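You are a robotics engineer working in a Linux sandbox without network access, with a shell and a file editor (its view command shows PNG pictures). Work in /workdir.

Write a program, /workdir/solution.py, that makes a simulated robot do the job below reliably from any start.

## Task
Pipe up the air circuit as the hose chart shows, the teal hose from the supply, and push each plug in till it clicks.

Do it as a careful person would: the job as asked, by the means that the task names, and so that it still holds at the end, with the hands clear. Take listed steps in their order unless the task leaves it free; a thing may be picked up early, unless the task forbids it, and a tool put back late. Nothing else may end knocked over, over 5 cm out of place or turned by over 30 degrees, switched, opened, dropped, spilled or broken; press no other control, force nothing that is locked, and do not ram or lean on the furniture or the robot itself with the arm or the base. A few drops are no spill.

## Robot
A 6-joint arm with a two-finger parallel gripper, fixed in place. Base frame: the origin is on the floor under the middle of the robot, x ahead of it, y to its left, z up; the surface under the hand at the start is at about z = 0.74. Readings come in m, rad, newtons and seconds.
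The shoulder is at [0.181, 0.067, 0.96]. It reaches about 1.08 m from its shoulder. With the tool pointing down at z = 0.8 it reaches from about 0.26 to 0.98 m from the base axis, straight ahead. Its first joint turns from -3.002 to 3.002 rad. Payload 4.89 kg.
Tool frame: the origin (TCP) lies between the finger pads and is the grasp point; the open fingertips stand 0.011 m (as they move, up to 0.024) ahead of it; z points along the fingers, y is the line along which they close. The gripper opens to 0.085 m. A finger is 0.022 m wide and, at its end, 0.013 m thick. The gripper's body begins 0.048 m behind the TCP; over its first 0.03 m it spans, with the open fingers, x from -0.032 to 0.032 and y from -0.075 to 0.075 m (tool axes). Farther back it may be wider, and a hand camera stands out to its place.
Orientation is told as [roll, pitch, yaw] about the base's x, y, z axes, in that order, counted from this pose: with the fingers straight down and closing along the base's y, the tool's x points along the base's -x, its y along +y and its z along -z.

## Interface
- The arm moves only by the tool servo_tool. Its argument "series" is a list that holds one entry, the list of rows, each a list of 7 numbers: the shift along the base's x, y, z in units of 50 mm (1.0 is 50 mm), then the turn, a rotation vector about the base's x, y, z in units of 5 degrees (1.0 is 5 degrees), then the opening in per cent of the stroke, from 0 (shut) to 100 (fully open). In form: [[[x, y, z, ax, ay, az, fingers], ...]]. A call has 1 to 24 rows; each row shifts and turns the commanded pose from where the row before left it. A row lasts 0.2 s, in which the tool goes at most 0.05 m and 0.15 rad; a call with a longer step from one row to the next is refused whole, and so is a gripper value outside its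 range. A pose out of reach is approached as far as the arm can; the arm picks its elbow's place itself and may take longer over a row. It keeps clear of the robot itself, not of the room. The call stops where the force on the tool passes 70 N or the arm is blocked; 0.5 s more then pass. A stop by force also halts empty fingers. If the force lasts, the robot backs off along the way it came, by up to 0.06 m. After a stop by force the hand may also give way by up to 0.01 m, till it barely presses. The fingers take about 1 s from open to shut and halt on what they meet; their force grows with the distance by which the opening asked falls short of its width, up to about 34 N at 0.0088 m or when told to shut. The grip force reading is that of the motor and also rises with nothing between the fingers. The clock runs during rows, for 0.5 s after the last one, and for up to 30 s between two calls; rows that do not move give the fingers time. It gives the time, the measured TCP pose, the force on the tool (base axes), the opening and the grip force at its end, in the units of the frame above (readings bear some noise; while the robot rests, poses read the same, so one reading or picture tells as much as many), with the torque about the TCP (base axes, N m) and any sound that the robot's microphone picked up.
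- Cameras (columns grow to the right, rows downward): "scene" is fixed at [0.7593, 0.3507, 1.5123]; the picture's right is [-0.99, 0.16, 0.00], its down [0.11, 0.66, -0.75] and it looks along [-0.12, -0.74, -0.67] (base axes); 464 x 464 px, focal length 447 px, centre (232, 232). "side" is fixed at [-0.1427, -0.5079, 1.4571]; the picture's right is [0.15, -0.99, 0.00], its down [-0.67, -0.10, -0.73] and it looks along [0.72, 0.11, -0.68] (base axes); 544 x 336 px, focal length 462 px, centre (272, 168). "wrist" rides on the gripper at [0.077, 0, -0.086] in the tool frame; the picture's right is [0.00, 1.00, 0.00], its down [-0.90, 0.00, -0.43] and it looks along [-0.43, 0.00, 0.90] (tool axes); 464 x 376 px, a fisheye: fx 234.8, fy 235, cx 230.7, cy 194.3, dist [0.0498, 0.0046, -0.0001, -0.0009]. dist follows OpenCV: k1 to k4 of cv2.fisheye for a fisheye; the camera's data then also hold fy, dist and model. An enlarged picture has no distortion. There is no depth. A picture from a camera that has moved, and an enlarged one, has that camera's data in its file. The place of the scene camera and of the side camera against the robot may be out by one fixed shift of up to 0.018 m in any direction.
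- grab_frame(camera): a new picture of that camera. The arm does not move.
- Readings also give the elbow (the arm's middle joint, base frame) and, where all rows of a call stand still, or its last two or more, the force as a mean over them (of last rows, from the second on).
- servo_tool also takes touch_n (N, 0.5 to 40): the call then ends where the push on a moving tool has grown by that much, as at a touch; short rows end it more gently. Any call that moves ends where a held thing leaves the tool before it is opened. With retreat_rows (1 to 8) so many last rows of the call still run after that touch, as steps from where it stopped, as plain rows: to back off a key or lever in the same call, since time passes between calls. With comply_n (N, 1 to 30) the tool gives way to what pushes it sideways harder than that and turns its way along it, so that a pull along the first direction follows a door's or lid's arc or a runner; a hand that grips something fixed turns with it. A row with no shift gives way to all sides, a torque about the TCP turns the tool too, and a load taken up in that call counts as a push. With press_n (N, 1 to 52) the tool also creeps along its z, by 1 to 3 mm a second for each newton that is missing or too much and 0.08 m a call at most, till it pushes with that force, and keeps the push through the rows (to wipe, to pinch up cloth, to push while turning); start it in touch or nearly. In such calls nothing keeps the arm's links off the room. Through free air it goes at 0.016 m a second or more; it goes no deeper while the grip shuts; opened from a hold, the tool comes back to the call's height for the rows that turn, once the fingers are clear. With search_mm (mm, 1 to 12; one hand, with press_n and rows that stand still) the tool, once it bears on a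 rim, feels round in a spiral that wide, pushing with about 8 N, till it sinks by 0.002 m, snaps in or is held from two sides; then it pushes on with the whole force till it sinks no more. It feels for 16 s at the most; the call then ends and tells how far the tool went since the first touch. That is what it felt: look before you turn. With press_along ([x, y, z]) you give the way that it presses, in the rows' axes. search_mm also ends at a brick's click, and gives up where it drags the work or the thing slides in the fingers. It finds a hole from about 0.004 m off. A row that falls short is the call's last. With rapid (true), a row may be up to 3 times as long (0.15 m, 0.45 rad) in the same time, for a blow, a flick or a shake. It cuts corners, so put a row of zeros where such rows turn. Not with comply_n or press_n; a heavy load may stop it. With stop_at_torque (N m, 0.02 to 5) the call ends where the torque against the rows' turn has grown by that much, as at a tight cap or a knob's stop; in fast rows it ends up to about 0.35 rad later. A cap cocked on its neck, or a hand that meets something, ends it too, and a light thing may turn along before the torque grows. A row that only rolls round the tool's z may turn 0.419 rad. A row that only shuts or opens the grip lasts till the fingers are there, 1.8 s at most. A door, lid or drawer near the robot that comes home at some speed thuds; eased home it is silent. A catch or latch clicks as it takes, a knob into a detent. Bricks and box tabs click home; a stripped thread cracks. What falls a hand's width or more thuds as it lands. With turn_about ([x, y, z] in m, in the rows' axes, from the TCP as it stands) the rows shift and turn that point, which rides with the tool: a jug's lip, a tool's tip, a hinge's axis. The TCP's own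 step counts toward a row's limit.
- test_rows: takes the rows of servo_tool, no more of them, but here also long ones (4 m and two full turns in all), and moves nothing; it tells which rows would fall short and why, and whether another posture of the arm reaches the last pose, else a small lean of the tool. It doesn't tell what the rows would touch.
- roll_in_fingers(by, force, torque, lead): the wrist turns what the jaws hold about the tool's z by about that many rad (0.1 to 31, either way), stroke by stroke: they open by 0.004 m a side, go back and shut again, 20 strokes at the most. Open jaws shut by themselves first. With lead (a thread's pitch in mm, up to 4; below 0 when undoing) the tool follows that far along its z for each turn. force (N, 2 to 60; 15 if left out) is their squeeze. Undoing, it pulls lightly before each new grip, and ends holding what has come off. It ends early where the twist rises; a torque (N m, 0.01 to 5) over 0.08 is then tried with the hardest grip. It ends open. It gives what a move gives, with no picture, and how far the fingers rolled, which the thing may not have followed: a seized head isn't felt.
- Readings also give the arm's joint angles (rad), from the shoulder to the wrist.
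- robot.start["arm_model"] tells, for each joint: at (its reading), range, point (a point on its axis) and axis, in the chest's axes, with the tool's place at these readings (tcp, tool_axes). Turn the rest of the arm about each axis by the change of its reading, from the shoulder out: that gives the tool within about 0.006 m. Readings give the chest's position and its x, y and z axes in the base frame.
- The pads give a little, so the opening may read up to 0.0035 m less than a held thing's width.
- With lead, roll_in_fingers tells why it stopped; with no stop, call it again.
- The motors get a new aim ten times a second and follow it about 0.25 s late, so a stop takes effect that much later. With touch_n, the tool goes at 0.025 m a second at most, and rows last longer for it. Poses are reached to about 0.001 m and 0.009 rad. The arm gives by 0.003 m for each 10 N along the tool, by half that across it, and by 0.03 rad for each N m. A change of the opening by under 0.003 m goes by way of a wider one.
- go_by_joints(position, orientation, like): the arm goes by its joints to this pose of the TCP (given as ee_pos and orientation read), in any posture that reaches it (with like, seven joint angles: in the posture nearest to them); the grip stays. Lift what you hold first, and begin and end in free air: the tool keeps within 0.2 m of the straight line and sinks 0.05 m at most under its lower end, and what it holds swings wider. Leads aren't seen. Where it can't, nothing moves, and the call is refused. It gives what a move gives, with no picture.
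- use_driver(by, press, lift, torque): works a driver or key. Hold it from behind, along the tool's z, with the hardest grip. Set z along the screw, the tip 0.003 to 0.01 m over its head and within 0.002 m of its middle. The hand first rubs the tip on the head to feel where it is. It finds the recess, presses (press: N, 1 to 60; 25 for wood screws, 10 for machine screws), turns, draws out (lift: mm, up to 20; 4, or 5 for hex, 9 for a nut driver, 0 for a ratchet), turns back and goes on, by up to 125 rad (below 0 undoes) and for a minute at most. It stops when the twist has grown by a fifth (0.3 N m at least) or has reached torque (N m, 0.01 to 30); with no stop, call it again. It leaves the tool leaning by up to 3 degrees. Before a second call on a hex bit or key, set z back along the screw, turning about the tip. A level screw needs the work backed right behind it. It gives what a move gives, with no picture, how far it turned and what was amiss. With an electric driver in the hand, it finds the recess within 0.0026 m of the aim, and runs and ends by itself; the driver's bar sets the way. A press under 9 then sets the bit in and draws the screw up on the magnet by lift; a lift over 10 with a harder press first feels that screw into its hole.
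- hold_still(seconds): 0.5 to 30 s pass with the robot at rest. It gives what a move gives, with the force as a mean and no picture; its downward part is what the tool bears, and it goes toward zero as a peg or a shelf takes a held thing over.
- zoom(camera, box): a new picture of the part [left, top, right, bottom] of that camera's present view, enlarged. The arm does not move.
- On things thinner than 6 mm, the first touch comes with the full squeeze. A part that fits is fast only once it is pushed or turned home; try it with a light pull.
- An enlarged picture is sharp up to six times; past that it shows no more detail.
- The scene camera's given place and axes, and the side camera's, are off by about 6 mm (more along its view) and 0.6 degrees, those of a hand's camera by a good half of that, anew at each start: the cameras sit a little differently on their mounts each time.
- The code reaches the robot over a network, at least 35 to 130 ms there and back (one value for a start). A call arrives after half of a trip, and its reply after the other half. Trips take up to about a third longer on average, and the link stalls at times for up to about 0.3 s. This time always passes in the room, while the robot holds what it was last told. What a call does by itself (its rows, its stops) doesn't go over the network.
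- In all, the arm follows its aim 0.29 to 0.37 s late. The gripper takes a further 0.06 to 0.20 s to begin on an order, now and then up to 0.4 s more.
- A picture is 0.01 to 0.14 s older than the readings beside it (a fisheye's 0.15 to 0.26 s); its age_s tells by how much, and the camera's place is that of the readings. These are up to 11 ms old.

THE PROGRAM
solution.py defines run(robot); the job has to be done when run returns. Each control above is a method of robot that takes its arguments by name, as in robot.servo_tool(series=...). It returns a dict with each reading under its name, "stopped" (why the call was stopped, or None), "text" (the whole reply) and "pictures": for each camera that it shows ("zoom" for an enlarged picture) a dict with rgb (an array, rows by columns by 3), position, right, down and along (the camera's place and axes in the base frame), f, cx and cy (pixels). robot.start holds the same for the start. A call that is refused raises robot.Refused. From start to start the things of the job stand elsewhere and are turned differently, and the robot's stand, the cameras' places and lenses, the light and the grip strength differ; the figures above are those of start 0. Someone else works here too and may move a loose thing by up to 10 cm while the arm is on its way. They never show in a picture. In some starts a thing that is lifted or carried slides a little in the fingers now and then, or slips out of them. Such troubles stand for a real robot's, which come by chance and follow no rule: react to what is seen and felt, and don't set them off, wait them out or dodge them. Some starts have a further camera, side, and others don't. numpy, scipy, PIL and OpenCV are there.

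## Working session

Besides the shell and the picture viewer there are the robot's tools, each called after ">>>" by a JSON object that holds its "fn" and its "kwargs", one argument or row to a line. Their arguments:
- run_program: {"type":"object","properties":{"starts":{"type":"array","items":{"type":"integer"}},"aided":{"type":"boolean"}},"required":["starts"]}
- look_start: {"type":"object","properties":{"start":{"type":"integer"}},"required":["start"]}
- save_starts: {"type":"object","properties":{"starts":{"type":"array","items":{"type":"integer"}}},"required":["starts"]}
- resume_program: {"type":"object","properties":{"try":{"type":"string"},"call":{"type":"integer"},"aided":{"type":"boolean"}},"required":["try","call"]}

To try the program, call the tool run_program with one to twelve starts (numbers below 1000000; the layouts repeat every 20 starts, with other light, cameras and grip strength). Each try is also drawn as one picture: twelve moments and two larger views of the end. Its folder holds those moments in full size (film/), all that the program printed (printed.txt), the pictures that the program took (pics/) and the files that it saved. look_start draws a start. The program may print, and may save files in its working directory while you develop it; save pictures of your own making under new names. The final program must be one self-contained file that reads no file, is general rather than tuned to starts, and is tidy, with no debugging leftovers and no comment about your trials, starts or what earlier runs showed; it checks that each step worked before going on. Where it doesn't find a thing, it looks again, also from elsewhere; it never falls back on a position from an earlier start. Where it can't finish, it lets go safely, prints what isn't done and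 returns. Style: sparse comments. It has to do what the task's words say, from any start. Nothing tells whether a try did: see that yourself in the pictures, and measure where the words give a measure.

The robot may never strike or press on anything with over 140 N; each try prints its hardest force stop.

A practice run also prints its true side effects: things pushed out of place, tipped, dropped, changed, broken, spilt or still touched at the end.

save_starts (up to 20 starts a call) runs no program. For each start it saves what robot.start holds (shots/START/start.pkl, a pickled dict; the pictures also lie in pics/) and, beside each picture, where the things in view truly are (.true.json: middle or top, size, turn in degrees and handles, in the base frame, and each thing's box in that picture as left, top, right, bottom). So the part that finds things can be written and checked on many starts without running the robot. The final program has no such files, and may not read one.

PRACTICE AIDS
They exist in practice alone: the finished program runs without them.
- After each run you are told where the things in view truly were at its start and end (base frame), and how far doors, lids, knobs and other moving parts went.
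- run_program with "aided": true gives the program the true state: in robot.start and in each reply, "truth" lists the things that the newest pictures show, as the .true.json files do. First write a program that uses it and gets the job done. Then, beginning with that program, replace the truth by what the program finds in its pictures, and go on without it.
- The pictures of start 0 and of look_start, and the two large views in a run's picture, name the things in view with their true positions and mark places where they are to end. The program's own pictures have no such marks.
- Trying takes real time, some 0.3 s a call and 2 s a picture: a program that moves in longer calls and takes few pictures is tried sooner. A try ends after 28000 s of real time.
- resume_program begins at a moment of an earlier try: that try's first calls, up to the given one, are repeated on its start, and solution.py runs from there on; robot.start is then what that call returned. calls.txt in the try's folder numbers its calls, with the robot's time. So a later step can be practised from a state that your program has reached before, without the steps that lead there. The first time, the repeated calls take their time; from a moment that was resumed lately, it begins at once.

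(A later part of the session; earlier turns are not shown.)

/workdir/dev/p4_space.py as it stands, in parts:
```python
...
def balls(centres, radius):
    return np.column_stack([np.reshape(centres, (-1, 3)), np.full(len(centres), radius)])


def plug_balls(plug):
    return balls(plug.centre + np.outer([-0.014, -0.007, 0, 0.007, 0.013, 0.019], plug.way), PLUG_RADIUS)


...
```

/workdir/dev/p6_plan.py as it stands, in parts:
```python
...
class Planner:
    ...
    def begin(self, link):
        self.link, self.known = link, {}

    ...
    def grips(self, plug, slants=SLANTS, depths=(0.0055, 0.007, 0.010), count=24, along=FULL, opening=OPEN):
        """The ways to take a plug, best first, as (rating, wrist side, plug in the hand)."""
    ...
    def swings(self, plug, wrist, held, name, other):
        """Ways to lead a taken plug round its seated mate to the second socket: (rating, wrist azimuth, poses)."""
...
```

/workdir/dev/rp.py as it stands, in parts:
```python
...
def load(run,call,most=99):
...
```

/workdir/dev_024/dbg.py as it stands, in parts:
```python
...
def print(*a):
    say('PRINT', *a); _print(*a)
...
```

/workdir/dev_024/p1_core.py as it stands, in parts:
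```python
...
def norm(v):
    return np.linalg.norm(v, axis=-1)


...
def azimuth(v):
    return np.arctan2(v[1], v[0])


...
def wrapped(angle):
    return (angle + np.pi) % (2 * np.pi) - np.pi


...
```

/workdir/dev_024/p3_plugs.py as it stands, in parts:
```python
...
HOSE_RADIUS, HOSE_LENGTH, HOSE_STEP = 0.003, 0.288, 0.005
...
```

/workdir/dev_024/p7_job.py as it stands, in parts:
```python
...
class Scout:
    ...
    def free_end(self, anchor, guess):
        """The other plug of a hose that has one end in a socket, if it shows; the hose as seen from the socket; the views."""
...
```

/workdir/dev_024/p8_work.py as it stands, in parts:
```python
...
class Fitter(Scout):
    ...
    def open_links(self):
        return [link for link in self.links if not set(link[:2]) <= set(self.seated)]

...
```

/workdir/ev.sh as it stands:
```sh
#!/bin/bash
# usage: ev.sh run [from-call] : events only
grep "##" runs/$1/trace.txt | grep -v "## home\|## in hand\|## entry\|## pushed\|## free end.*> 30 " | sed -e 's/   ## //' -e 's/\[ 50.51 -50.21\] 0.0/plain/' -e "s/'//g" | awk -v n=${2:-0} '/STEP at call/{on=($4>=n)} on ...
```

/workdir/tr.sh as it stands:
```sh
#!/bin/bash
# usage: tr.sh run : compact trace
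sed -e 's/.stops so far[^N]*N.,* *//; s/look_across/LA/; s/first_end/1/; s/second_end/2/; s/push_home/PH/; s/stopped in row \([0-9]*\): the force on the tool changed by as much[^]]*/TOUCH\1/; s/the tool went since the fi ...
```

```bash
cd /workdir; for r in 024_start39 024_start137 023_start77; do echo == $r; ./tr.sh $r | grep "lead_out/pinch p\|lead_out/travel\|lead_out p" | sed 's/ o\[[^]]*\]//' | cut -c1-130 | head -24; done; echo; for r in 024_start31 024_start32 024_start33 024_start35; do ./tr.sh $r | grep " 2 p\[" | sed 's/ o\[[^]]*\]//' | cut -c1-100; done
```

```text
== 024_start39
103 t297.8 2/lead_out/pinch p[0.6656,-0.4603,0.9006] F[-0.19,-0.01,0.04] w0.0053  
104 t300.4 2/lead_out/travel p[0.6661,-0.4592,0.9461] F[-0.5,-0.1,-0.7] w0.0053 ['t7'] 
105 t305.9 2/lead_out/travel p[0.7739,-0.4566,0.9437] F[-4.0,0.3,-4.7] w0.0049 ['t7'] ["TOUCH5]
286 t819.9 2/lead_out/pinch p[0.6584,-0.5008,0.9447] F[0.11,0.09,0.12] w0.0053  
287 t822.3 2/lead_out/travel p[0.6592,-0.4994,0.9762] F[1.4,2.1,-3.9] w0.0053 ['t7'] ["TOUCH2]
305 t888.9 2/lead_out/pinch p[0.6712,-0.4773,0.9697] F[-0.12,0.03,0.11] w0.0050  
306 t890.7 2/lead_out/travel p[0.6718,-0.4757,0.9822] F[0.3,2.3,-4.4] w0.0050 ['t7'] ["TOUCH2]
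327 t970.0 2/lead_out/pinch p[0.6833,-0.4605,0.9332] F[0.1,-0.19,0.11] w0.0053  
328 t971.4 2/lead_out/travel p[0.6834,-0.4602,0.9504] F[0.5,0.3,-1.0] w0.0053 ['t7'] 
329 t975.0 2/lead_out/travel p[0.7273,-0.5029,0.9492] F[-1.0,2.1,-2.8] w0.0053 ['t7'] ["TOUCH3]
347 t1033.0 2/lead_out/pinch p[0.6783,-0.4777,0.9686] F[-0.06,0.04,-0.04] w0.0050  
348 t1034.7 2/lead_out/travel p[0.6789,-0.4764,0.9826] F[0.8,1.1,-4.3] w0.0050 ['t7'] ["TOUCH1]
367 t1100.7 2/lead_out/pinch p[0.6799,-0.4795,0.9742] F[0.03,-0.06,0.19] w0.0046  
368 t1102.1 2/lead_out/travel p[0.6807,-0.4795,0.9857] F[1.1,1.4,-2.6] w0.0046 ['t7'] 
369 t1104.7 2/lead_out/travel p[0.6984,-0.459,1.003] F[0.0,1.9,-7.8] w0.0046 ['t7'] ["TOUCH2]
386 t1158.5 2/lead_out/pinch p[0.7375,-0.4186,0.9578] F[-0.09,0.19,0.14] w0.0052  
387 t1159.7 2/lead_out/travel p[0.7373,-0.4187,0.9664] F[-0.9,0.7,-5.0] w0.0052 ['t7'] 
388 t1162.0 2/lead_out/travel p[0.7415,-0.447,0.9656] F[-2.6,2.0,-9.3] w0.0052 ['t7'] ["TOUCH2]
411 t1251.2 2/lead_out/pinch p[0.7287,-0.4492,0.9719] F[0.03,0.01,0.11] w0.0050  
412 t1252.3 2/lead_out/travel p[0.7294,-0.4488,0.9812] F[0.4,0.4,-2.0] w0.0050 ['t7'] 
432 t1329.2 2/lead_out/pinch p[0.7331,-0.4387,0.9916] F[0.15,0.28,-0.1] w0.0051  
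433 t1330.4 2/lead_out/travel p[0.7331,-0.4399,0.9988] F[-1.7,0.4,-4.7] w0.0051 ['t7'] 
434 t1332.4 2/lead_out/travel p[0.749,-0.454,0.9981] F[-1.2,2.0,-7.9] w0.0051 ['t7'] ["TOUCH2]
455 t1411.3 2/lead_out/pinch p[0.802,-0.388,0.8892] F[0.13,0.08,-0.08] w0.0048  
== 024_start137
271 t820.6 2/lead_out/pinch p[0.5859,-0.5011,0.8726] F[0.41,-0.32,0.14] w0.0048  
272 t822.3 2/lead_out/travel p[0.5868,-0.4984,0.8851] F[1.1,2.2,-3.4] w0.0048 ['t7'] ["TOUCH2]
326 t982.0 2/lead_out/pinch p[0.6897,-0.2192,0.9334] F[0.19,-0.04,0.14] w0.0048  
327 t983.6 2/lead_out/travel p[0.6894,-0.2195,0.9561] F[-0.5,-0.5,-1.7] w0.0048 ['t7'] 
328 t987.2 2/lead_out/travel p[0.7359,-0.1765,0.9546] F[-1.6,-2.7,-5.2] w0.0048 ['t7'] ["TOUCH3]
383 t1149.3 2/lead_out/pinch p[0.5834,-0.5071,0.8692] F[0.08,-0.03,0.09] w0.0050  
384 t1153.0 2/lead_out/travel p[0.585,-0.5027,0.8832] F[0.6,1.3,-4.2] w0.0050 ['t7'] ["TOUCH1]
434 t1384.8 2/lead_out/pinch p[0.5856,-0.5021,0.8749] F[-0.19,-0.02,0.25] w0.0048  
435 t1386.3 2/lead_out/travel p[0.5865,-0.5025,0.8818] F[-0.8,1.8,-2.4] w0.0051 ['t7'] ["TOUCH2]
460 t1486.6 2/lead_out/pinch p[0.5657,-0.5161,0.8205] F[-0.35,-0.29,0.17] w0.0050  
461 t1496.2 2/lead_out/travel p[0.4841,-0.4403,0.8733] F[4.1,-1.2,-3.7] w0.0050 ['t7'] ["TOUCH7]
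== 023_start77
322 t930.0 2/lead_out/pinch p[0.5622,-0.5211,0.8447] F[-0.05,0.27,-0.02] w0.0050  
323 t933.6 2/lead_out/travel p[0.533,-0.525,0.8753] F[3.4,3.6,-1.6] w0.0050 ['t7'] ["TOUCH4]
339 t980.0 2/lead_out/pinch p[0.58,-0.5198,0.8885] F[-0.26,-0.14,0.31] w0.0095  
340 t981.7 2/lead_out/travel p[0.5796,-0.5183,0.9001] F[0.2,3.0,-3.0] w0.0095 ['t7'] ["TOUCH2]
362 t1071.0 2/lead_out/pinch p[0.5841,-0.4639,0.8683] F[-0.63,-0.58,0.26] w0.0045  
363 t1072.8 2/lead_out/travel p[0.5805,-0.4635,0.87] F[0.9,-0.7,-5.6] w0.0045 ['t7'] ["TOUCH1]
381 t1134.4 2/lead_out/pinch p[0.5624,-0.5289,0.8551] F[-0.02,0.15,-0.27] w0.0050  
382 t1136.6 2/lead_out/travel p[0.5497,-0.5348,0.8771] F[1.6,3.8,-2.0] w0.0050 ['t7'] ["TOUCH2]
398 t1189.2 2/lead_out/pinch p[0.585,-0.5022,0.8953] F[-0.06,-0.42,0.04] w0.0051  
399 t1190.6 2/lead_out/travel p[0.586,-0.5008,0.9011] F[-0.7,-0.4,-4.6] w0.0051 ['t7'] ["TOUCH2]
417 t1262.0 2/lead_out/pinch p[0.5913,-0.482,0.8983] F[0.05,-0.32,0.39] w0.0049  
418 t1263.4 2/lead_out/travel p[0.5913,-0.481,0.9008] F[0.3,1.2,-4.0] w0.0049 ['t7'] ["TOUCH1]
438 t1342.5 2/lead_out/pinch p[0.5937,-0.4649,0.8595] F[0.89,0.52,0.23] w0.0048  
439 t1345.3 2/lead_out/travel p[0.5931,-0.4633,0.8614] F[-0.1,-0.9,-2.4] w0.0048 ['t7'] ["TOUCH1]
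458 t1396.7 2/lead_out/pinch p[0.5651,-0.4876,0.8385] F[0.07,-0.94,0.92] w0.0054  
459 t1398.9 2/lead_out/travel p[0.5653,-0.4878,0.8736] F[-0.6,0.4,-1.5] w0.0054 ['t7'] 
460 t1403.1 2/lead_out/travel p[0.5106,-0.4228,0.872] F[0.8,-1.5,0.5] w0.0054 ['t7'] 
461 t1406.4 2/lead_out p[0.5094,-0.4216,0.8219] F[0.4,-0.6,1.2] w0.0054 ['t3'] 
492 t1497.1 2/lead_out/pinch p[0.5736,-0.5149,0.8725] F[-0.36,0.02,0.24] w0.0050  
493 t1499.2 2/lead_out/travel p[0.5687,-0.5188,0.8898] F[1.3,3.3,-3.9] w0.0050 ['t7'] ["TOUCH2]
514 t1572.2 2/lead_out/pinch p[0.5841,-0.506,0.9018] F[0.02,0.04,0.16] w0.0052  
515 t1573.7 2/lead_out/travel p[0.5848,-0.5048,0.9097] F[0.4,2.0,-4.2] w0.0052 ['t7'] ["TOUCH2]

60 t176.6 2 p[0.7021,-0.2134,0.8262] F[-0.5,-1.0,-0.5] w0.0154  
62 t183.5 2 p[0.655,-0.3104,0.8677] F[0.2,0.7,-0.9] w0.0148  
108 t320.5 2 p[0.5716,-0.2004,0.8238] F[-0.4,-0.7,0.3] w0.0151  
110 t326.9 2 p[0.7632,-0.2006,0.8669] F[0.5,-0.7,-0.6] w0.0151  
172 t501.6 2 p[0.5104,-0.2711,0.8254] F[0.4,0.3,-0.6] w0.0147  
174 t507.1 2 p[0.5759,-0.3906,0.8634] F[0.8,1.2,-0.5] w0.0147  
221 t629.8 2 p[0.6643,-0.1067,0.8236] F[0.4,-0.5,-0.6] w0.0151  
223 t634.4 2 p[0.6344,-0.1993,0.8658] F[-0.2,1.1,-1.0] w0.0151  
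57 t162.5 2 p[0.5373,-0.3186,0.8318] F[-0.6,-0.2,0.6] w0.0148  
59 t166.7 2 p[0.5335,-0.2885,0.875] F[0.6,1.1,-0.6] w0.0148  
106 t293.2 2 p[0.3906,-0.2386,0.8247] F[-0.6,-1.1,0.1] w0.0150  
108 t299.9 2 p[0.6045,-0.2568,0.8658] F[-1.2,0.0,0.0] w0.0150  
189 t547.8 2 p[0.3482,-0.4285,0.8228] F[-0.7,-0.2,-0.7] w0.0147  
191 t553.6 2 p[0.3877,-0.3133,0.8636] F[-0.6,0.2,-0.5] w0.0147  
266 t761.9 2 p[0.5934,-0.1307,0.7937] F[0.3,0.3,0.6] w0.0148  
268 t769.5 2 p[0.4526,-0.2251,0.8648] F[-0.4,0.6,0.0] w0.0148  
269 t770.7 2 p[0.4584,-0.2341,0.8657] F[0.4,-0.2,-0.6] w0.0148  
75 t222.9 2 p[0.5611,-0.2144,0.8315] F[-0.7,0.9,-0.1] w0.0150  
77 t230.0 2 p[0.5128,-0.3051,0.8741] F[-0.4,0.3,-0.3] w0.0149  
124 t350.4 2 p[0.4242,-0.2051,0.8239] F[0.3,0.4,0.2] w0.0149  
126 t356.3 2 p[0.6375,-0.2118,0.8669] F[-0.7,-0.5,-0.2] w0.0149  
177 t494.7 2 p[0.4081,-0.3616,0.8225] F[0.5,-0.4,0.3] w0.0150  
179 t499.8 2 p[0.4266,-0.2739,0.8644] F[-0.4,-0.2,0.0] w0.0150  
226 t628.8 2 p[0.4667,-0.1613,0.8214] F[-0.8,-0.1,-0.4] w0.0148  
228 t634.1 2 p[0.579,-0.1412,0.8651] F[-0.1,0.6,-0.6] w0.0148  
60 t177.1 2 p[0.6708,-0.1812,0.8248] F[-0.7,-0.4,0.2] w0.0146  
62 t184.2 2 p[0.6194,-0.271,0.8681] F[-0.5,-0.4,-0.6] w0.0146  
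113 t332.8 2 p[0.536,-0.1643,0.8271] F[1.3,-0.2,-0.8] w0.0150  
115 t339.0 2 p[0.726,-0.1657,0.8676] F[0.3,0.5,-1.3] w0.0150  
164 t473.5 2 p[0.5257,-0.1797,0.8231] F[-0.6,-1.0,-0.7] w0.0150  
166 t480.6 2 p[0.5205,-0.3558,0.8657] F[0.9,0.4,0.4] w0.0150  
167 t482.0 2 p[0.5479,-0.3624,0.865] F[-0.6,-1.0,-0.8] w0.0150  
242 t719.7 2 p[0.7126,-0.0442,0.7955] F[0.2,0.4,0.6] w0.0150  
244 t727.2 2 p[0.5826,-0.14,0.8671] F[0.6,0.4,-0.2] w0.0148  
245 t728.8 2 p[0.5956,-0.1663,0.8661] F[0.2,1.1,-0.3] w0.0148  
```

```bash
cd /workdir; python3 - <<'EOF'
import glob,pickle,os
for f in sorted(glob.glob('runs/*/log.pkl')):
    if os.path.getsize(f)>60e6: continue
    try: d=pickle.load(open(f,'rb'))
    except Exception as e: continue
    v=d['views'] if isinstance(d,dict) and 'views' in d else []
    if v and v[-1].get('truth'): print(f,len(v))
    if f>'runs/014': break
EOF
./ev.sh 023_start77 440 170 | grep -v "^rated" | head -20;  ./tr.sh 023_start77 | awk '$1>440 && $1<480' | grep picture
```

```text
runs/014_start0/log.pkl 16
STEP at call 441 [OUT, PUSH, IN, A, PULL, P, AIR]
free end None <y [-156.3 -119.1 -4.7] [ 0.17 0.25 -0.95] s1.32> 6.44 [1.33 0.97 1.49] True
free end None <y [-143.2 -129. -23.4] [ 0.18 0.27 -0.95] s0.98> 12.29 [1.31 1.12 0.05] True
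lead 0.0198 <- [-143.9 -98.1 12.9] [-0.93 -0.33 -0.14] s0.00> <held [-1.7 19.1] t105.0 s0.00> [-0.33 0.63 0.7 ] [-144.48 -26.51 -46.5 ]
pinch 0.92 -0.0005
way in [-0. 0. -1.]
STEP at call 463 [OUT, PUSH, IN, A, PULL, P, AIR]
free end None <y [-147.9 -91.9 -8.1] [ 0.4 0.49 -0.78] s1.22> 6.61 [1.25 1.26 1.09] True
onward 0.0 0
onward 0.008 9
regrip 0.0014 9 -12.78 <held [-1.6 26.7] t40.0 s0.00>
take <y [-147.9 -91.9 -8.1] [ 0.4 0.49 -0.78] s1.22> <y [-148. -92.5 -8.5] [ 0.4 0.48 -0.78] s1.27> 1.29
way in [ 0. 0. -1.]
PRINT Setback: the fingers do not hold a plug
STEP at call 478 [OUT, PUSH, IN, A, PULL, P, AIR]
free end None <y [-150.5 -90.8 -8.5] [ 0.39 0.53 -0.75] s1.17> 6.48 [1.29 1.03 1.13] True
free end None <y [-150.5 -90.8 -8.5] [ 0.39 0.53 -0.75] s1.17> 7.14 [1.29 1.03 1.13] True
onward 0.0 0
onward 0.008 0
lead 0.0333 <- [-157.4 -116.2 44.9] [-0.65 -0.02 -0.76] s0.00> <held [ 1.2 18. ] t80.0 s0.00> [-0.76 -0.02 0.65] [-157.11 0.7 -46.5 ]
445   picture 104 2/free_end/LA
447   picture 105 2/free_end/LA
450   picture 106 2/free_end/LA
454   picture 107 2/lead_out/pinch
466   picture 108 2/free_end/LA
468   picture 109 2/free_end/LA
470   picture 110 2/free_end/LA
473   picture 111 2/take
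```

```bash
cd /workdir; python3 - <<'EOF'
import glob,pickle,os,json
d=pickle.load(open('runs/014_start0/log.pkl','rb'))
t=d['views'][-1]['truth']
print(json.dumps(t)[:1500])
EOF
ls runs | tr '\n' ' '
```

```text
[{"name": "teal hose", "centre": [0.762, -0.182, 0.745], "corners": [[0.819, -0.202, 0.744], [0.739, -0.124, 0.747], [0.685, -0.149, 0.747], [0.798, -0.226, 0.746]], "top_z": 0.747}, {"name": "hose plug", "centre": [0.731, -0.106, 0.747], "size": [0.015, 0.015, 0.045], "yaw": -155.0, "tilt": 90, "foot_top_z": [0.74, 0.755]}, {"name": "hose plug", "centre": [0.676, -0.13, 0.747], "size": [0.015, 0.015, 0.045], "yaw": -155.0, "tilt": 90, "foot_top_z": [0.74, 0.755]}, {"name": "yellow hose", "centre": [0.992, -0.245, 0.744], "corners": [[1.013, -0.172, 0.747], [0.953, -0.179, 0.747], [0.975, -0.297, 0.743], [1.02, -0.291, 0.743]], "top_z": 0.747}, {"name": "hose plug", "centre": [1.011, -0.151, 0.747], "size": [0.015, 0.015, 0.045], "yaw": -173.0, "tilt": 90, "foot_top_z": [0.74, 0.755]}, {"name": "hose plug", "centre": [0.951, -0.159, 0.747], "size": [0.015, 0.015, 0.045], "yaw": -173.0, "tilt": 90, "foot_top_z": [0.74, 0.755]}, {"name": "yellow hose", "centre": [0.735, -0.396, 0.92], "corners": [[0.754, -0.371, 0.842], [0.703, -0.407, 0.926], [0.699, -0.424, 0.865], [0.767, -0.399, 0.952]], "top_z": 0.978}, {"name": "hose plug", "centre": [0.699, -0.425, 0.844], "size": [0.015, 0.015, 0.045], "yaw": 7.0, "tilt": 1, "foot_top_z": [0.821, 0.867]}, {"name": "hose plug", "centre": [0.753, -0.371, 0.821], "size": [0.015, 0.015, 0.045], "yaw": -81.0, "tilt": 0, "foot_top_z": [0.799, 0.844]}, {"name": "yellow hose", "centre": [0.447, -0.791, 0.744], "corners": [[0.426, -0.718, 0.747]
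002_start2 003_start0 004_start0 005_start0 006_start0 007_start0 008_start0 009_start15 010_start15 011_start0 012_start0 012_start1 012_start2 012_start3 012_start4 012_start5 012_start6 012_start7 012_start8 012_start9 013_start0 014_start0 014_start1 014_start4 014_start5 015_start0 015_start1 015_start4 015_start5 016_start0 016_start1 016_start4 016_start5 017_start1 017_start10 017_start11 017_start12 017_start13 017_start2 017_start3 017_start5 017_start6 017_start7 017_start8 017_start9 018_start14 018_start15 018_start16 018_start17 018_start18 018_start19 019_start14 019_start16 020_start17 020_start2 020_start3 020_start6 020_start7 020_start8 021_start23 021_start27 021_start28 021_start34 021_start36 021_start37 022_start37 023_start20 023_start21 023_start24 023_start25 023_start29 023_start30 023_start57 023_start77 024_start117 024_start137 024_start22 024_start26 024_start31 024_start32 024_start33 024_start35 024_start38 024_start39 024_start97 
```

```bash
cd /workdir; python3 - <<'EOF'
import glob,pickle,os,json
d=pickle.load(open('runs/014_start0/log.pkl','rb'))
for v in d['views']:
    t=v['truth'] or []
    print(v['call'],v['tag'][:28].ljust(28),[(p['centre'],p['yaw'],p['tilt']) for p in t if p['name']=='hose plug' and p['centre'][2]>0.76])
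EOF
```

```text
3 survey/find_board            []
6 survey/look_from/look        []
9 survey/look_from/look        []
12 survey/look_from/look        []
15 survey/look_from/look        []
19 survey/scan/look_from/look   []
23 survey/scan/look_from/look   []
26 first_end/look_across/look   []
29 first_end/take               []
37 first_end                    [([0.39, -0.49, 0.871], -157.0, 15), ([0.343, -0.504, 0.92], -156.0, 1)]
41 first_end/push_home/look_in_ [([0.75, -0.319, 0.796], -82.0, 13), ([0.754, -0.372, 0.845], -81.0, 1)]
49 second_end/look_across/look  [([0.751, -0.322, 0.795], -83.0, 13), ([0.753, -0.371, 0.821], -81.0, 0)]
52 second_end/look_across/look  [([0.751, -0.322, 0.795], -83.0, 13), ([0.753, -0.371, 0.821], -81.0, 0)]
55 second_end/look_across/look  [([0.751, -0.322, 0.795], -83.0, 13), ([0.753, -0.371, 0.821], -81.0, 0)]
59 second_end/take              [([0.751, -0.322, 0.795], -83.0, 13), ([0.753, -0.371, 0.821], -81.0, 0)]
67 second_end/push_home/look_in [([0.699, -0.425, 0.844], 7.0, 1), ([0.753, -0.371, 0.821], -81.0, 0)]
```

```bash
cd /workdir; cat > dev/t37.py <<'EOF'
import glob,re,numpy as np,sys
S=dict(B=(-45,0),A=(0,0),P=(45,0),AIR=(135,0),PULL=(-115,-90),PUSH=(-15,-90),OUT=(60,-90),IN=(130,-90))
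num=lambda s:np.array([float(x) for x in s.split()])
rows=[]
for f in sorted(sum([glob.glob('runs/%s_*/trace.txt'%p) for p in sys.argv[1:]],[])):
    L=[l for l in open(f) if '##' in l]
    for i,l in enumerate(L):
        m=re.search(r'## first (\w+) (\S+) (\S+)',l)
        if not m: continue
        h=re.findall(r'\[([^\]]*)\]',L[i-1])
        ch=[x for x in L[:i] if '## chose' in x][-1]; slant=float(re.search(r' t([\d.]+) s',ch).group(1))
        for l2 in L[i+1:i+25]:
            if 'Setback' in l2: break
            if '## free end <' in l2:
                b=re.findall(r'\[([^\]]*)\]',l2); pred,act,way=num(b[0]),num(b[2]),num(b[3])
                if np.linalg.norm(pred-act)>35: continue
                rel=np.radians(float(m.group(2))); w=np.array([np.sin(rel),np.cos(rel)])
                seat=np.array(S[m.group(1)]); rad=(pred[:2]-seat)/np.linalg.norm(pred[:2]-seat)
                d=act[:2]-pred[:2]
                exp,meas=num(h[0]),num(h[1])
                rows.append((f.split('/')[1],m.group(1),float(m.group(2)),float(m.group(3)),slant,exp,meas,(pred[:2]-seat)@w,(act[:2]-seat)@w,d@w,d@rad,act[2],num(h[2])))
                break
for r in rows: print('%-13s %-4s w%5.0f b%5.0f t%2.0f exp %s meas %s | pred_w %5.1f act_w %5.1f dw %5.1f dr %5.1f z %5.1f'%r[:12], r[12])
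a=np.array([r[7:11] for r in rows if abs(r[5][2]+50.21)<0.1]); print(len(a),a.mean(0),a.std(0))
EOF
python3 dev/t37.py 023 024 | sed 's/  */ /g' | cut -c1-170
```

```text
023_start20 PUSH w 35 b -98 t40 exp [ -0. -50.51 -50.21] meas [ -9.59 -52.01 -52.64] | pred_w -9.6 act_w -0.4 dw 9.3 dr -5.7 z -17.2 [-0.25 -0.12 -0.96]
023_start20 A w -75 b -101 t48 exp [-26.64 -67.18 -54.82] meas [ -7.57 -52.34 -51.49] | pred_w -7.5 act_w 5.1 dw 12.6 dr -5.4 z -16.2 [-0.15 -0.2 -0.97]
023_start20 PULL w -105 b -95 t68 exp [ -0. -71.26 -69.86] meas [ -6. -52.36 -51.13] | pred_w -6.0 act_w -2.8 dw 3.2 dr -3.6 z -16.5 [-0.3 -0.08 -0.95]
023_start20 AIR w -5 b -93 t68 exp [ -0. -71.08 -80.19] meas [ -4.15 -76.66 -81.17] | pred_w -4.1 act_w -0.6 dw 3.5 dr -5.5 z -46.8 [-0.11 -0.03 -0.99]
023_start21 OUT w -65 b -94 t40 exp [ 0. -50.51 -50.21] meas [ -5.28 -50.44 -50.08] | pred_w -5.3 act_w 0.6 dw 5.9 dr -4.0 z -13.8 [-0.23 0.09 -0.97]
023_start21 A w 75 b 96 t40 exp [ -0. 50.51 -50.21] meas [ -7.03 50.59 -49.98] | pred_w -7.0 act_w 0.7 dw 7.7 dr -2.1 z -16.3 [ 0.24 0.11 -0.97]
023_start21 B w -95 b -99 t40 exp [ -0. -50.51 -50.21] meas [-10.68 -50.25 -49.74] | pred_w -10.7 act_w -6.4 dw 4.2 dr -3.6 z -17.1 [-0.19 -0.14 -0.97]
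023_start21 AIR w -45 b -104 t32 exp [ -0. -82.88 -110.18] meas [ -22.48 -76.23 -106.02] | pred_w -22.5 act_w -6.2 dw 16.3 dr -7.4 z -46.2 [ 0. 0.05 -1. ]
023_start24 OUT w -65 b -89 t40 exp [ 0. -50.51 -50.21] meas [ 1.31 -47.54 -44.47] | pred_w 1.3 act_w 2.2 dw 0.9 dr 3.4 z -13.9 [-0.08 -0.23 -0.97]
023_start24 A w 65 b 93 t58 exp [ -0. 50.51 -50.21] meas [ -4.14 50.82 -50.17] | pred_w -4.1 act_w -5.6 dw -1.5 dr -0.8 z -11.6 [ 0.22 0.11 -0.97]
023_start24 PULL w -105 b -96 t68 exp [ -0. -50.51 -50.21] meas [ -7.65 -50.8 -49.32] | pred_w -7.6 act_w -3.6 dw 4.0 dr -2.6 z -16.7 [-0.23 -0.12 -0.97]
023_start24 AIR w 65 b 93 t40 exp [ -0. 50.51 -50.21] meas [ -3.44 49.94 -49.23] | pred_w -3.4 act_w 1.2 dw 4.6 dr 1.1 z -16.8 [ 0.2 0.14 -0.97]
023_start25 PUSH w 35 b -98 t40 exp [ 0. -50.51 -50.21] meas [-10.42 -51.07 -51.4 ] | pred_w -10.4 act_w 0.3 dw 10.7 dr -4.2 z -16.5 [-0.23 -0.12 -0.97]
023_start25 A w -65 b -95 t48 exp [ 0. -50.51 -50.21] meas [ -6.27 -52.36 -51.15] | pred_w -6.3 act_w -0.3 dw 6.0 dr -5.8 z -13.1 [-0.17 -0.17 -0.97]
023_start25 PULL w -105 b -98 t68 exp [ 0. -50.51 -50.21] meas [-10. -52.59 -50.56] | pred_w -10.0 act_w -8.0 dw 2.0 dr -3.2 z -16.3 [-0.21 -0.18 -0.96]
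023_start25 AIR w 65 b 95 t48 exp [ 0. 50.51 -50.21] meas [ -5.88 51.4 -50.68] | pred_w -5.9 act_w 8.6 dw 14.5 dr -4.9 z -13.9 [ 0.23 0.06 -0.97]
023_start29 OUT w -65 b -94 t40 exp [ 0. -50.51 -50.21] meas [ -4.34 -50.26 -49.32] | pred_w -4.3 act_w 5.9 dw 10.3 dr -1.8 z -16.4 [-0.11 -0.21 -0.97]
023_start29 A w -75 b -99 t40 exp [ 0. -50.51 -50.21] meas [-11.32 -52.39 -53.33] | pred_w -11.4 act_w -1.9 dw 9.4 dr -4.6 z -17.0 [-0.15 -0.25 -0.96]
023_start29 PULL w -115 b -95 t68 exp [ 0. -50.51 -50.21] meas [ -6.23 -49.05 -48.26] | pred_w -6.2 act_w 9.4 dw 15.6 dr 0.0 z -16.0 [-0.04 -0.26 -0.97]
023_start29 AIR w 65 b 98 t58 exp [ 0. 50.51 -50.21] meas [ -9.92 52.37 -51.42] | pred_w -9.9 act_w -13.0 dw -3.1 dr -3.4 z -17.1 [ 0.19 0.29 -0.94]
023_start30 OUT w 115 b 89 t58 exp [ -0. 62.9 -78.93] meas [ 1.53 63.21 -79.37] | pred_w 1.5 act_w 4.1 dw 2.6 dr -1.5 z -16.3 [-0.04 0.14 -0.99]
023_start30 A w 45 b 94 t68 exp [ -1.64 70.48 -79.48] meas [ -6.48 73.71 -91. ] | pred_w -6.5 act_w -2.6 dw 3.9 dr -6.8 z -16.6 [ 0.03 -0.01 -1. ]
023_start30 B w -85 b -95 t40 exp [ 1.000e-02 -7.221e+01 -5.696e+01] meas [ -5.28 -52.77 -49.42] | pred_w -5.3 act_w 5.3 dw 10.6 dr -4.9 z -15.2 [ 0.24 -0.07 -0.97]
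023_start30 AIR w 95 b 97 t58 exp [ 0. 50.51 -50.21] meas [ -8.28 50.63 -51.75] | pred_w -8.3 act_w -4.5 dw 3.8 dr -2.7 z -16.2 [ 0.19 0.35 -0.91]
023_start57 OUT w -75 b -96 t58 exp [ 0. -50.51 -50.21] meas [ -8.1 -51.71 -49.67] | pred_w -8.1 act_w 2.3 dw 10.5 dr -3.1 z -16.1 [-0.12 -0.21 -0.97]
023_start57 A w -75 b -86 t68 exp [ 0. -50.51 -50.21] meas [ 4.98 -47.55 -45.81] | pred_w 4.9 act_w -1.4 dw -6.4 dr 0.7 z -16.1 [ 0.31 -0.23 -0.92]
023_start57 PULL w 25 b 69 t48 exp [ 14.47 38.18 -28.76] meas [ 14.47 38.18 -28.76] | pred_w 14.5 act_w 28.0 dw 13.6 dr 6.3 z -13.8 [-0.07 0.21 -0.98]
023_start57 AIR w -5 b -95 t58 exp [ 0. -67.97 -84.1 ] meas [ -7.55 -74.61 -88.21] | pred_w -7.5 act_w -7.8 dw -0.3 dr -2.3 z -45.9 [ 0.01 -0.03 -1. ]
023_start77 OUT w -75 b -95 t58 exp [ 0. -50.51 -50.21] meas [ -6.3 -50.11 -49.24] | pred_w -6.3 act_w -6.1 dw 0.2 dr 0.3 z -13.4 [-0.07 -0.24 -0.97]
023_start77 IN w 65 b 96 t68 exp [ -0. 50.51 -50.21] meas [ -7.13 51.53 -50.2 ] | pred_w -7.2 act_w 3.8 dw 11.0 dr -3.5 z -13.2 [ 0.14 0.19 -0.97]
023_start77 PULL w -35 b 95 t58 exp [ -0. 50.02 -32.5 ] meas [ -7.26 59.21 -22.01] | pred_w -7.2 act_w 10.6 dw 17.8 dr -13.9 z -12.6 [-0.03 0.28 -0.96]
023_start77 P w 75 b 90 t40 exp [ 0. 23.39 -26.94] meas [ 0. 23.39 -26.94] | pred_w 0.1 act_w 7.0 dw 7.0 dr -10.3 z -13.1 [ 0.29 0.17 -0.94]
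024_start117 OUT w -75 b -97 t58 exp [ 0. -50.51 -50.21] meas [ -8.02 -50.23 -50.88] | pred_w -8.0 act_w -3.3 dw 4.8 dr -0.4 z -16.8 [-0.24 -0.19 -0.95]
024_start117 IN w 55 b 93 t68 exp [ -0. 50.51 -50.21] meas [ -3.61 51.12 -48.77] | pred_w -3.6 act_w -7.6 dw -4.0 dr -0.4 z -12.9 [ 0.22 0.1 -0.97]
024_start117 B w -95 b -100 t58 exp [ 0. -43.16 -33.28] meas [-11.42 -42.64 -17.13] | pred_w -11.4 act_w 16.2 dw 27.7 dr -11.5 z -16.3 [-0.07 -0.28 -0.96]
024_start117 AIR w -5 b -93 t58 exp [ 0. -68.35 -85.69] meas [ -5.13 -73.77 -91.29] | pred_w -5.2 act_w -2.8 dw 2.4 dr -2.3 z -46.4 [-0.01 -0.02 -1. ]
024_start137 OUT w -75 b -96 t68 exp [ 0. -50.51 -50.21] meas [ -7.41 -52.43 -50.28] | pred_w -7.4 act_w -4.5 dw 2.9 dr -1.7 z -16.2 [-0.05 -0.24 -0.97]
024_start137 A w -55 b -97 t68 exp [ -0. -50.51 -50.21] meas [ -8.45 -52.5 -50.11] | pred_w -8.4 act_w -9.8 dw -1.4 dr -4.4 z -12.5 [-0.2 -0.16 -0.97]
024_start137 PULL w -45 b 93 t58 exp [ 0. 67.81 -20.48] meas [ -3.57 61.28 -22.43] | pred_w -3.5 act_w 8.7 dw 12.3 dr -13.9 z -13.5 [-0.01 0.23 -0.97]
024_start22 OUT w -65 b -99 t40 exp [ 0. -50.51 -50.21] meas [-11.36 -51.49 -51.73] | pred_w -11.4 act_w 9.4 dw 20.8 dr -7.4 z -15.8 [-0.22 -0.14 -0.97]
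024_start22 A w 85 b 118 t40 exp [ 0. 50.51 -50.21] meas [-37.32 50.86 -95.68] | pred_w -37.3 act_w -9.1 dw 28.3 dr -17.1 z -16.4 [ 0.26 0.12 -0.96]
024_start22 B w -105 b -100 t58 exp [ 0. -18.81 -30.24] meas [-12.59 -18.36 -28.5 ] | pred_w -14.9 act_w -6.9 dw 8.0 dr -9.5 z -6.9 [-0.33 0.31 -0.89]
024_start22 AIR w 45 b 87 t58 exp [-1.000e-02 7.657e+01 -7.265e+01] meas [ 4.48 61.15 -62.62] | pred_w 4.5 act_w 6.1 dw 1.6 dr -2.8 z -16.1 [-0.08 0.25 -0.96]
024_start26 PUSH w 35 b -98 t40 exp [ 0. -50.51 -50.21] meas [ -9.35 -51.23 -51.22] | pred_w -9.3 act_w 1.3 dw 10.6 dr -5.3 z -15.8 [-0.17 -0.2 -0.96]
024_start26 A w -65 b -66 t58 exp [ 0. -42.05 -68.01] meas [ 25.4 -33.03 -77.69] | pred_w 25.4 act_w 30.6 dw 5.2 dr 6.9 z -17.3 [-0.45 -0.28 -0.85]
024_start26 PULL w -105 b -103 t68 exp [ -0. -50.51 -50.21] meas [-15.57 -49.4 -48.99] | pred_w -15.6 act_w -13.2 dw 2.4 dr -0.8 z -16.0 [-0.17 -0.16 -0.97]
024_start26 AIR w -15 b -94 t68 exp [ 0. -66.54 -88.71] meas [ -6.61 -71.7 -97.3 ] | pred_w -6.6 act_w -1.4 dw 5.2 dr -7.5 z -45.8 [ 0.02 0.05 -1. ]
024_start31 OUT w -75 b -100 t40 exp [ 0. -50.51 -50.21] meas [-12.44 -53.34 -54.37] | pred_w -12.5 act_w 0.3 dw 12.7 dr -5.6 z -16.4 [-0.32 -0.27 -0.91]
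024_start31 A w -75 b -96 t48 exp [ -0. -50.51 -50.21] meas [ -7.49 -51.61 -50.37] | pred_w -7.4 act_w -1.4 dw 6.1 dr -3.3 z -15.4 [-0.24 -0.12 -0.96]
024_start31 B w 35 b 95 t68 exp [ -0. 54.57 -74.56] meas [ -7.9 66.01 -99.05] | pred_w -7.9 act_w 0.7 dw 8.6 dr -3.3 z -16.0 [ 0.03 -0.25 -0.97]
024_start31 AIR w 75 b 100 t40 exp [ 0. 50.51 -50.21] meas [-12.64 51.43 -54.28] | pred_w -12.7 act_w -2.4 dw 10.3 dr -3.4 z -16.1 [ 0.09 0.37 -0.92]
024_start32 PUSH w 35 b -96 t40 exp [ -0. -50.51 -50.21] meas [ -7.84 -51.37 -51.55] | pred_w -7.9 act_w 10.8 dw 18.7 dr -6.1 z -16.6 [-0.24 -0.07 -0.97]
024_start32 A w 75 b 100 t48 exp [ -8.3 49.82 -50.21] meas [-10.11 52.63 -52.63] | pred_w -10.1 act_w -0.0 dw 10.1 dr -4.5 z -17.2 [ 0.12 0.29 -0.95]
024_start32 PULL w 35 b 101 t40 exp [ 7.9 71.64 -107.73] meas [-17.16 68.01 -97.94] | pred_w -17.1 act_w -8.7 dw 8.4 dr -3.8 z -16.1 [-0.07 0.17 -0.98]
024_start32 AIR w -5 b -96 t48 exp [ 0. -80.95 -83.26] meas [ -9.74 -73.63 -85.61] | pred_w -9.7 act_w -2.9 dw 6.9 dr -1.2 z -46.7 [-0.06 -0.05 -1. ]
024_start33 OUT w -65 b -95 t40 exp [ 0. -50.51 -50.21] meas [ -6.88 -52.17 -51.05] | pred_w -6.8 act_w 12.2 dw 19.0 dr -6.1 z -15.3 [-0.18 0.16 -0.97]
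024_start33 A w 75 b 93 t40 exp [ -0. 50.51 -50.21] meas [ -4.03 51.16 -50. ] | pred_w -4.0 act_w -4.4 dw -0.4 dr -0.3 z -16.1 [ 0.2 0.16 -0.97]
024_start33 PULL w -105 b -92 t58 exp [ 0. -50.51 -50.21] meas [ -1.82 -48.75 -46.74] | pred_w -1.9 act_w -13.7 dw -11.9 dr -0.4 z -14.9 [ 0.13 -0.25 -0.96]
024_start33 P w 85 b 97 t58 exp [ 0. 50.51 -50.21] meas [ -8.42 47.17 -46.84] | pred_w -8.5 act_w 3.8 dw 12.2 dr -1.2 z -16.6 [ 0.19 0.24 -0.95]
024_start35 OUT w -65 b -103 t48 exp [-14.24 -48.46 -50.21] meas [-10.99 -52.02 -52.65] | pred_w -11.0 act_w 11.0 dw 22.1 dr -9.4 z -16.4 [-0.27 0.1 -0.96]
024_start35 A w -75 b -99 t48 exp [ 0. -50.51 -50.21] meas [-11.83 -52.46 -53.36] | pred_w -11.8 act_w -3.4 dw 8.4 dr -3.8 z -12.9 [-0.29 -0.17 -0.94]
024_start35 B w -75 b -101 t48 exp [-10.79 -49.34 -50.21] meas [ -9.96 -51.89 -51.14] | pred_w -10.0 act_w -6.6 dw 3.4 dr -3.6 z -13.6 [-0.22 0.15 -0.96]
024_start35 AIR w -25 b -98 t48 exp [ 1.000e-02 -7.126e+01 -9.606e+01] meas [ -12.1 -75.92 -101.39] | pred_w -12.1 act_w -4.8 dw 7.3 dr -2.7 z -47.1 [-0.06 -0.02 -1. ]
024_start38 PUSH w -115 b 97 t58 exp [ -0. 50.51 -50.21] meas [ -9.17 50.8 -52.05] | pred_w -9.2 act_w -2.0 dw 7.2 dr 3.6 z -38.8 [ 0.05 0.28 -0.96]
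024_start38 A w 65 b 94 t48 exp [ -0. 61.41 -64.9 ] meas [ -5.41 64.51 -69.94] | pred_w -5.4 act_w -6.2 dw -0.8 dr -3.3 z -15.7 [ 0.13 0.15 -0.98]
024_start38 B w -75 b -93 t58 exp [ 0. -67.48 -62.29] meas [ -3.88 -52.14 -49.56] | pred_w -3.9 act_w -0.2 dw 3.7 dr -2.0 z -14.7 [-0.09 -0.22 -0.97]
024_start38 AIR w 65 b 100 t40 exp [ -0. 50.51 -50.21] meas [-13.15 53.13 -56.11] | pred_w -13.2 act_w 8.5 dw 21.6 dr -13.9 z -14.0 [ 0. 0.34 -0.94]
024_start39 OUT w -25 b 98 t58 exp [ -0. 50.51 -50.21] meas [ -9.67 51.02 -50.62] | pred_w -9.7 act_w 6.4 dw 16.2 dr -6.4 z -15.6 [ 0.16 0.21 -0.96]
024_start39 A w 45 b 95 t68 exp [ -0. 72.23 -74.43] meas [ -8.48 78.15 -76.74] | pred_w -8.5 act_w -4.3 dw 4.2 dr -8.6 z -15.2 [ 0.05 0.2 -0.98]
024_start39 PULL w -95 b -96 t68 exp [ -0. -50.51 -50.21] meas [ -7.99 -52.22 -49.93] | pred_w -8.0 act_w -9.1 dw -1.1 dr -5.4 z -16.2 [-0.17 -0.17 -0.97]
024_start39 AIR w -45 b -97 t48 exp [ -0. -50.51 -50.21] meas [ -9.33 -52.43 -52.75] | pred_w -9.3 act_w -3.2 dw 6.2 dr -3.4 z -16.4 [-0.36 0.11 -0.93]
024_start97 OUT w -65 b -100 t48 exp [ -9.97 -49.51 -50.21] meas [ -8.25 -51.05 -49.11] | pred_w -8.2 act_w -7.9 dw 0.3 dr -5.0 z -13.2 [-0.09 -0.21 -0.97]
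024_start97 IN w 55 b 96 t68 exp [ -0. 50.51 -50.21] meas [ -7. 51.5 -51.31] | pred_w -7.0 act_w -9.8 dw -2.9 dr -5.4 z -13.8 [ 0.11 0.25 -0.96]
024_start97 AIR w -25 b -96 t58 exp [ 0. -68.45 -84.56] meas [ -8.93 -76.69 -92.15] | pred_w -9.0 act_w -6.6 dw 2.4 dr -17.1 z -47.2 [-0.1 -0.01 -0.99]
48 [-8.45778284 -1.33164949 7.12613335 -3.57686668] [5.5270625 6.60566128 8.03882882 3.6283399 ]
```

```bash
cd /workdir; sed -n 1,135p dev/p3_plugs.py
```

```text
# ---------------------------------------------------------------- plugs and hoses in pictures

PLUG_RADIUS, BODY, TIP, TAIL = 0.0075, 0.013, 0.026, 0.019
HOSE_RADIUS, HOSE_LENGTH, HOSE_STEP = 0.003, 0.288, 0.005
LIGHT, DARK, WARM, YELLOW, TEAL, COOL = range(6)
HOSE_CHANNELS = {"yellow": (YELLOW, WARM), "teal": (TEAL, COOL)}


class Plug:
    """Middle of the black body, direction of the tip, and the hose as far as it is known."""

    def __init__(self, centre, way, colour=None, score=0.0, hose=None):
        self.centre, self.way, self.colour, self.score = centre, way, colour, score
        self.tip, self.tail = centre + TIP * way, centre - TAIL * way
        self.hose = self.tail - np.outer(np.arange(0, 0.03, HOSE_STEP), way) if hose is None else hose
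        self.mate, self.views = None, []

    def side(self):
        """The direction across the plug that its hose curls to."""
        return frame(self.way, self.hose[len(self.hose) * 3 // 4] - self.tail + 1e-6)[:, 0]

    def bend(self, wrist):
        """Angle from the wrist to that side, anticlockwise once the plug points down."""
        return np.arctan2(np.cross(self.side(), wrist) @ self.way, self.side() @ frame(self.way, wrist)[:, 0])

    def turned(self, angle, origin=0):
        R = turn(UP * angle)
        return Plug(origin + R @ self.centre, R @ self.way, self.colour, hose=origin + self.hose @ R.T)

    def drawn_to(self, centre, way=None):
        """The plug at another place, its hose following less and less toward the other end."""
        plug = Plug(centre, self.way if way is None else way, self.colour)
        plug.hose = self.hose + np.outer(np.linspace(1, 0, len(self.hose)), plug.tail - self.tail)
        return plug


def ramp(x, low, high):
    return np.clip((x - low) / (high - low), 0, 1)


def colour_maps(view, grey):
    """Channels of a picture, with the table's grey as the white point."""
    c = view.rgb.astype(np.float32) / np.float32(grey)
    r, g, b, top = c[..., 0], c[..., 1], c[..., 2], c.max(-1)
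    warm = (np.minimum(r, 1.3 * g) - b) / (top + 0.15)
    cool = (np.minimum(g, b) - r) / (top + 0.1) * ramp(g / (b + 0.02), 0.6, 0.72)
    yellow, teal = ramp(warm, 0.18, 0.42), ramp(cool, 0.12, 0.32)
    yellow = np.maximum(yellow, cv2.dilate(yellow, np.ones((5, 5))) * ramp(top, 1.15, 1.4) * ramp(warm, 0.0, 0.08))
    dark = ramp(top, 0.62, 0.42) * (1 - np.maximum(yellow, teal))
    return np.dstack([np.log(c.mean(-1) + 0.25), dark, np.maximum(warm, 0), yellow, teal, np.maximum(cool, 0)])


def plug_probes(colour, gap):
    """Weighted sample points on a plug: along, across, toward the camera as seen from behind
    and from ahead, channel, weight. Edges are pairs of points that far (mm) to either side."""
    hue, tint = HOSE_CHANNELS[colour]
    areas, edges = [], []

    def edge(s, a, behind, ahead, ds, da, channel, weight):
        for k in (1, -1):
            edges.append((s + k * gap * ds, a + k * gap * da, behind, ahead, channel, k * weight))
    for side in (1, -1):
        for s in (-10, -5, 0, 5, 10):
            areas.append((s, 4.5 * side, 6, 6, DARK, 0.025))
            edge(s, 7.45 * side, 0, 0, 0, side, LIGHT, 0.04)
        for s in (-15, -17.5):
            areas.append((s, 3 * side, 5, 5, YELLOW, 0.06))
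            edge(s, 5.9 * side, 0, 0, 0, side, WARM, -0.05)
        for s in (-22, -25, -28):
            areas += [(s, side, 3, 3, hue, 0.04), (s, 7 * side, 0, 0, hue, -0.03)]
            edge(s, 3 * side, 0, 0, 0, side, tint, -0.05)
        for s in (16, 20):
            areas.append((s, side, 3, 3, DARK, -0.03))
        areas.append((0, 4 * side, 6, 6, YELLOW, -0.05))
        edge(12.9, 1.5 * side, 6.6, 3.2, 1, 0, LIGHT, 0.05)
        edge(12.8, 5.2 * side, 4.6, -4.6, 1, 0, LIGHT, 0.04)
        for a in (1, 3.5):
            edge(-13, a * side, 5.5 - a / 3, 6.8 - a / 4, -1, 0, WARM, 0.07)
    return np.array(areas), np.array(edges)


def probe_values(view, centres, ways, probes):
    sight = unit(view.at - centres)
    across = unit(np.cross(ways, sight))
    toward = np.cross(across, ways)
    lift = np.where(1000 * np.sum((view.at - centres) * ways, 1)[:, None] < probes[:, 0], probes[:, 2], probes[:, 3])
    P = centres[:, None] + 0.001 * (probes[:, :1] * ways[:, None] + probes[:, 1:2] * across[:, None] + lift[..., None] * toward[:, None])
    return sample(view.maps, view.project(P), probes[:, 4].astype(int)) * probes[:, 5]


def match_plug(views, centres, ways, colour, gap):
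    """How well each view shows a plug at each of these poses."""
    probes = np.vstack(plug_probes(colour, gap))
    return np.array([probe_values(v, centres, ways, probes).sum(1) for v in views])


def outline_probes():
    """Points on a plug's outline as in plug_probes, with the normal and the sign of the step in light, if known."""
    rows = [(s, 3.43, 0, 0, 0, 1, 0) for s in (15.5, 16.3, 17.1, 17.9, 18.7, 19.5, 23, 23.8)]
    rows += [(26.2, 0.7, 2, -2, 1, 0, 0), (25.4, 3.05, 0, 0, 0.6, 0.8, 0), (-18.8, 4.2, -3, 3, -1, 0, 0), (-18.8, 1.2, 2.8, 5.2, -1, 0, 0)]
    rows += [(13, a, np.sqrt(6.6 ** 2 - a * a), np.sqrt(3.43 ** 2 - a * a), 1, 0, 1) for a in (0.5, 1.5, 2.5)]
    rows += [(13, a, np.sqrt(6.6 ** 2 - a * a), -np.sqrt(6.6 ** 2 - a * a), 1, 0, 1) for a in (4.3, 5.3)]
    rows += [(-13.45, a, np.sqrt(5.8 ** 2 - a * a), np.sqrt(5.4 ** 2 - a * a), -1, 0, 1) for a in (0.8, 2.2, 3.6)]
    rows += [(s, 2.98, 0, 0, 0, 1, 0) for s in (-20.3, -21.3)] + [(12.6, 7.05, 0, 0, 0.7, 0.7, 1), (-12.6, 6.85, 0, 0, -0.7, 0.7, 1)]
    rows += [(s, 7.35, 0, 0, 0, 1, 1) for s in (3, 5, 7, 9, 11)]
    return np.array([np.multiply(row, [1, side, 1, 1, 1, side, 1]) for row in rows for side in (1, -1)])


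def match_held(view, centres, ways, colour, gap):
    """How well a close view shows the outline of a plug, given in the tool frame, where the pads leave it clear."""
    rim = outline_probes()
    P = centres[:, None] + 0.001 * rim[:, :1] * ways[:, None]
    clear = (np.abs(rim[:, 1]) < 7.2) | (np.cross(P - CAMERA_AT, [PAD_HALF, 0, PAD_END] - CAMERA_AT)[..., 1] > 0)
    centres, ways = view.tool_p + centres @ view.tool_R.T, ways @ view.tool_R.T
    outer, inner = (probe_values(view, centres, ways, np.column_stack([rim[:, :2] + k * rim[:, 4:6], rim[:, 2:4], [(LIGHT, 1)] * len(rim)]))
                    for k in (gap, -gap))
    step = np.where(rim[:, 6], outer - inner, np.abs(outer - inner))
    areas = plug_probes(colour, gap)[0]
    return 0.03 * np.sum(clear * step / np.sqrt(np.abs(step) + 0.03), 1) + probe_values(view, centres, ways, areas).sum(1)


def agreed(values):
    """Mean over the views, the worst of them counting less: something may stand in the way there."""
    weights = np.clip(np.arange(len(values)) + 2 - len(values) / 2, 0, 1)
    return np.tensordot(weights / weights.sum(), np.sort(values, 0), 1)


def maximise(score, spread, rounds=10, count=160):
    """Cross-entropy search round zero."""
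    rng = np.random.default_rng(0)
    mean, cov = np.zeros(len(spread)), np.diag(np.square(spread))
    for _ in range(rounds):
        x = rng.multivariate_normal(mean, cov, count)
```

```bash
cd /workdir; cat > dev/t38.py <<'EOF'
from rp import *
import sys
run,call,n=sys.argv[1].split(':')
job=load(run,int(call),int(n))
link=[k for k in job.open_links() if set(k[:2])&set(job.seated)][0]; job.plan.begin(link)
other=[x for x in link[:2] if x in job.seated][0]; name=[x for x in link[:2] if x!=other][0]
plug,line,views=job.free_end(job.seated[other],job.landed)
things,plan=job.space.things,job.plan
things["target"] = np.vstack([plug_balls(plug), balls(plug.hose[:3], HOSE_RADIUS)])
things["own hose"] = balls(plug.hose[3:], HOSE_RADIUS)
for opening in (0.024,0.020):
    for along in (0,-0.009,-0.012,-0.015):
        gr=plan.grips(plug,along=along,opening=opening)
        ok=[(r,w,h) for r,w,h in gr[:40] if plan.swings(plug,w,h,name,other)]
        print(opening,along,len(gr),len(ok),[(round(1000*r,1),round(np.degrees(wrapped(azimuth(job.board.front)-azimuth(w)))),fmt(h)[6:-7]) for r,w,h in ok[:4]])
EOF
python3 dev/t38.py 024_start39:43:3 | cut -c1-250;  python3 dev/t38.py 024_start137:205:3 | cut -c1-250
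```

```text
   ## free end <- [ 17.9 -120.4 -14.4] [ 0.24 0.12 -0.96] s0.00> <y [ 14.2 -104.3 -15.6] [ 0.23 0.01 -0.97] s1.42> 1.81 [1.68 1.28 1.18] True
   ## free end <- [ 17.9 -120.4 -14.4] [ 0.24 0.12 -0.96] s0.00> <y [ 37.2 -81.5 26.7] [ 0.09 -0.04 -0.99] s1.03> 30 [-0. 1.23 1.35] True
0.024 0 0 0 []
0.024 -0.009 0 0 []
0.024 -0.012 1 1 [(np.float64(-2.0), -62, '[ 4.2 29.5] t32.0')]
0.024 -0.015 3 3 [(np.float64(-2.1), -62, '[ 5.8 32.1] t32.0'), (np.float64(-2.7), -62, '[ 8.2 31.3] t40.0'), (np.float64(-6.3), -77, '[ 5.8 32.1] t32.0')]
0.02 0 0 0 []
0.02 -0.009 0 0 []
0.02 -0.012 1 1 [(np.float64(-3.4), -62, '[ 4.2 29.5] t32.0')]
0.02 -0.015 3 3 [(np.float64(-3.8), -62, '[ 5.8 32.1] t32.0'), (np.float64(-4.1), -62, '[ 8.2 31.3] t40.0'), (np.float64(-6.7), -77, '[ 5.8 32.1] t32.0')]
   ## free end <- [-155.7 -135.9 -8.9] [ 0.23 0.03 -0.97] s0.00> <y [-155.1 -117.9 -13.5] [ 0.21 0.22 -0.95] s1.31> 6.4 [1.26 1.16 1.45] True
   ## free end <- [-155.7 -135.9 -8.9] [ 0.23 0.03 -0.97] s0.00> <y [-138.1 -140.9 -38.4] [ 0.16 0.55 -0.82] s0.80> 30 [0.82 1.07 0.22] True
   ## free end <- [-155.7 -135.9 -8.9] [ 0.23 0.03 -0.97] s0.00> <y [-132.3 -129.7 -34.3] [ 0.29 0.62 -0.73] s0.74> 30 [0.68 1.12 0.13] True
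0.024 0 0 0 []
0.024 -0.009 0 0 []
0.024 -0.012 0 0 []
0.024 -0.015 0 0 []
0.02 0 0 0 []
0.02 -0.009 0 0 []
0.02 -0.012 0 0 []
0.02 -0.015 0 0 []
```

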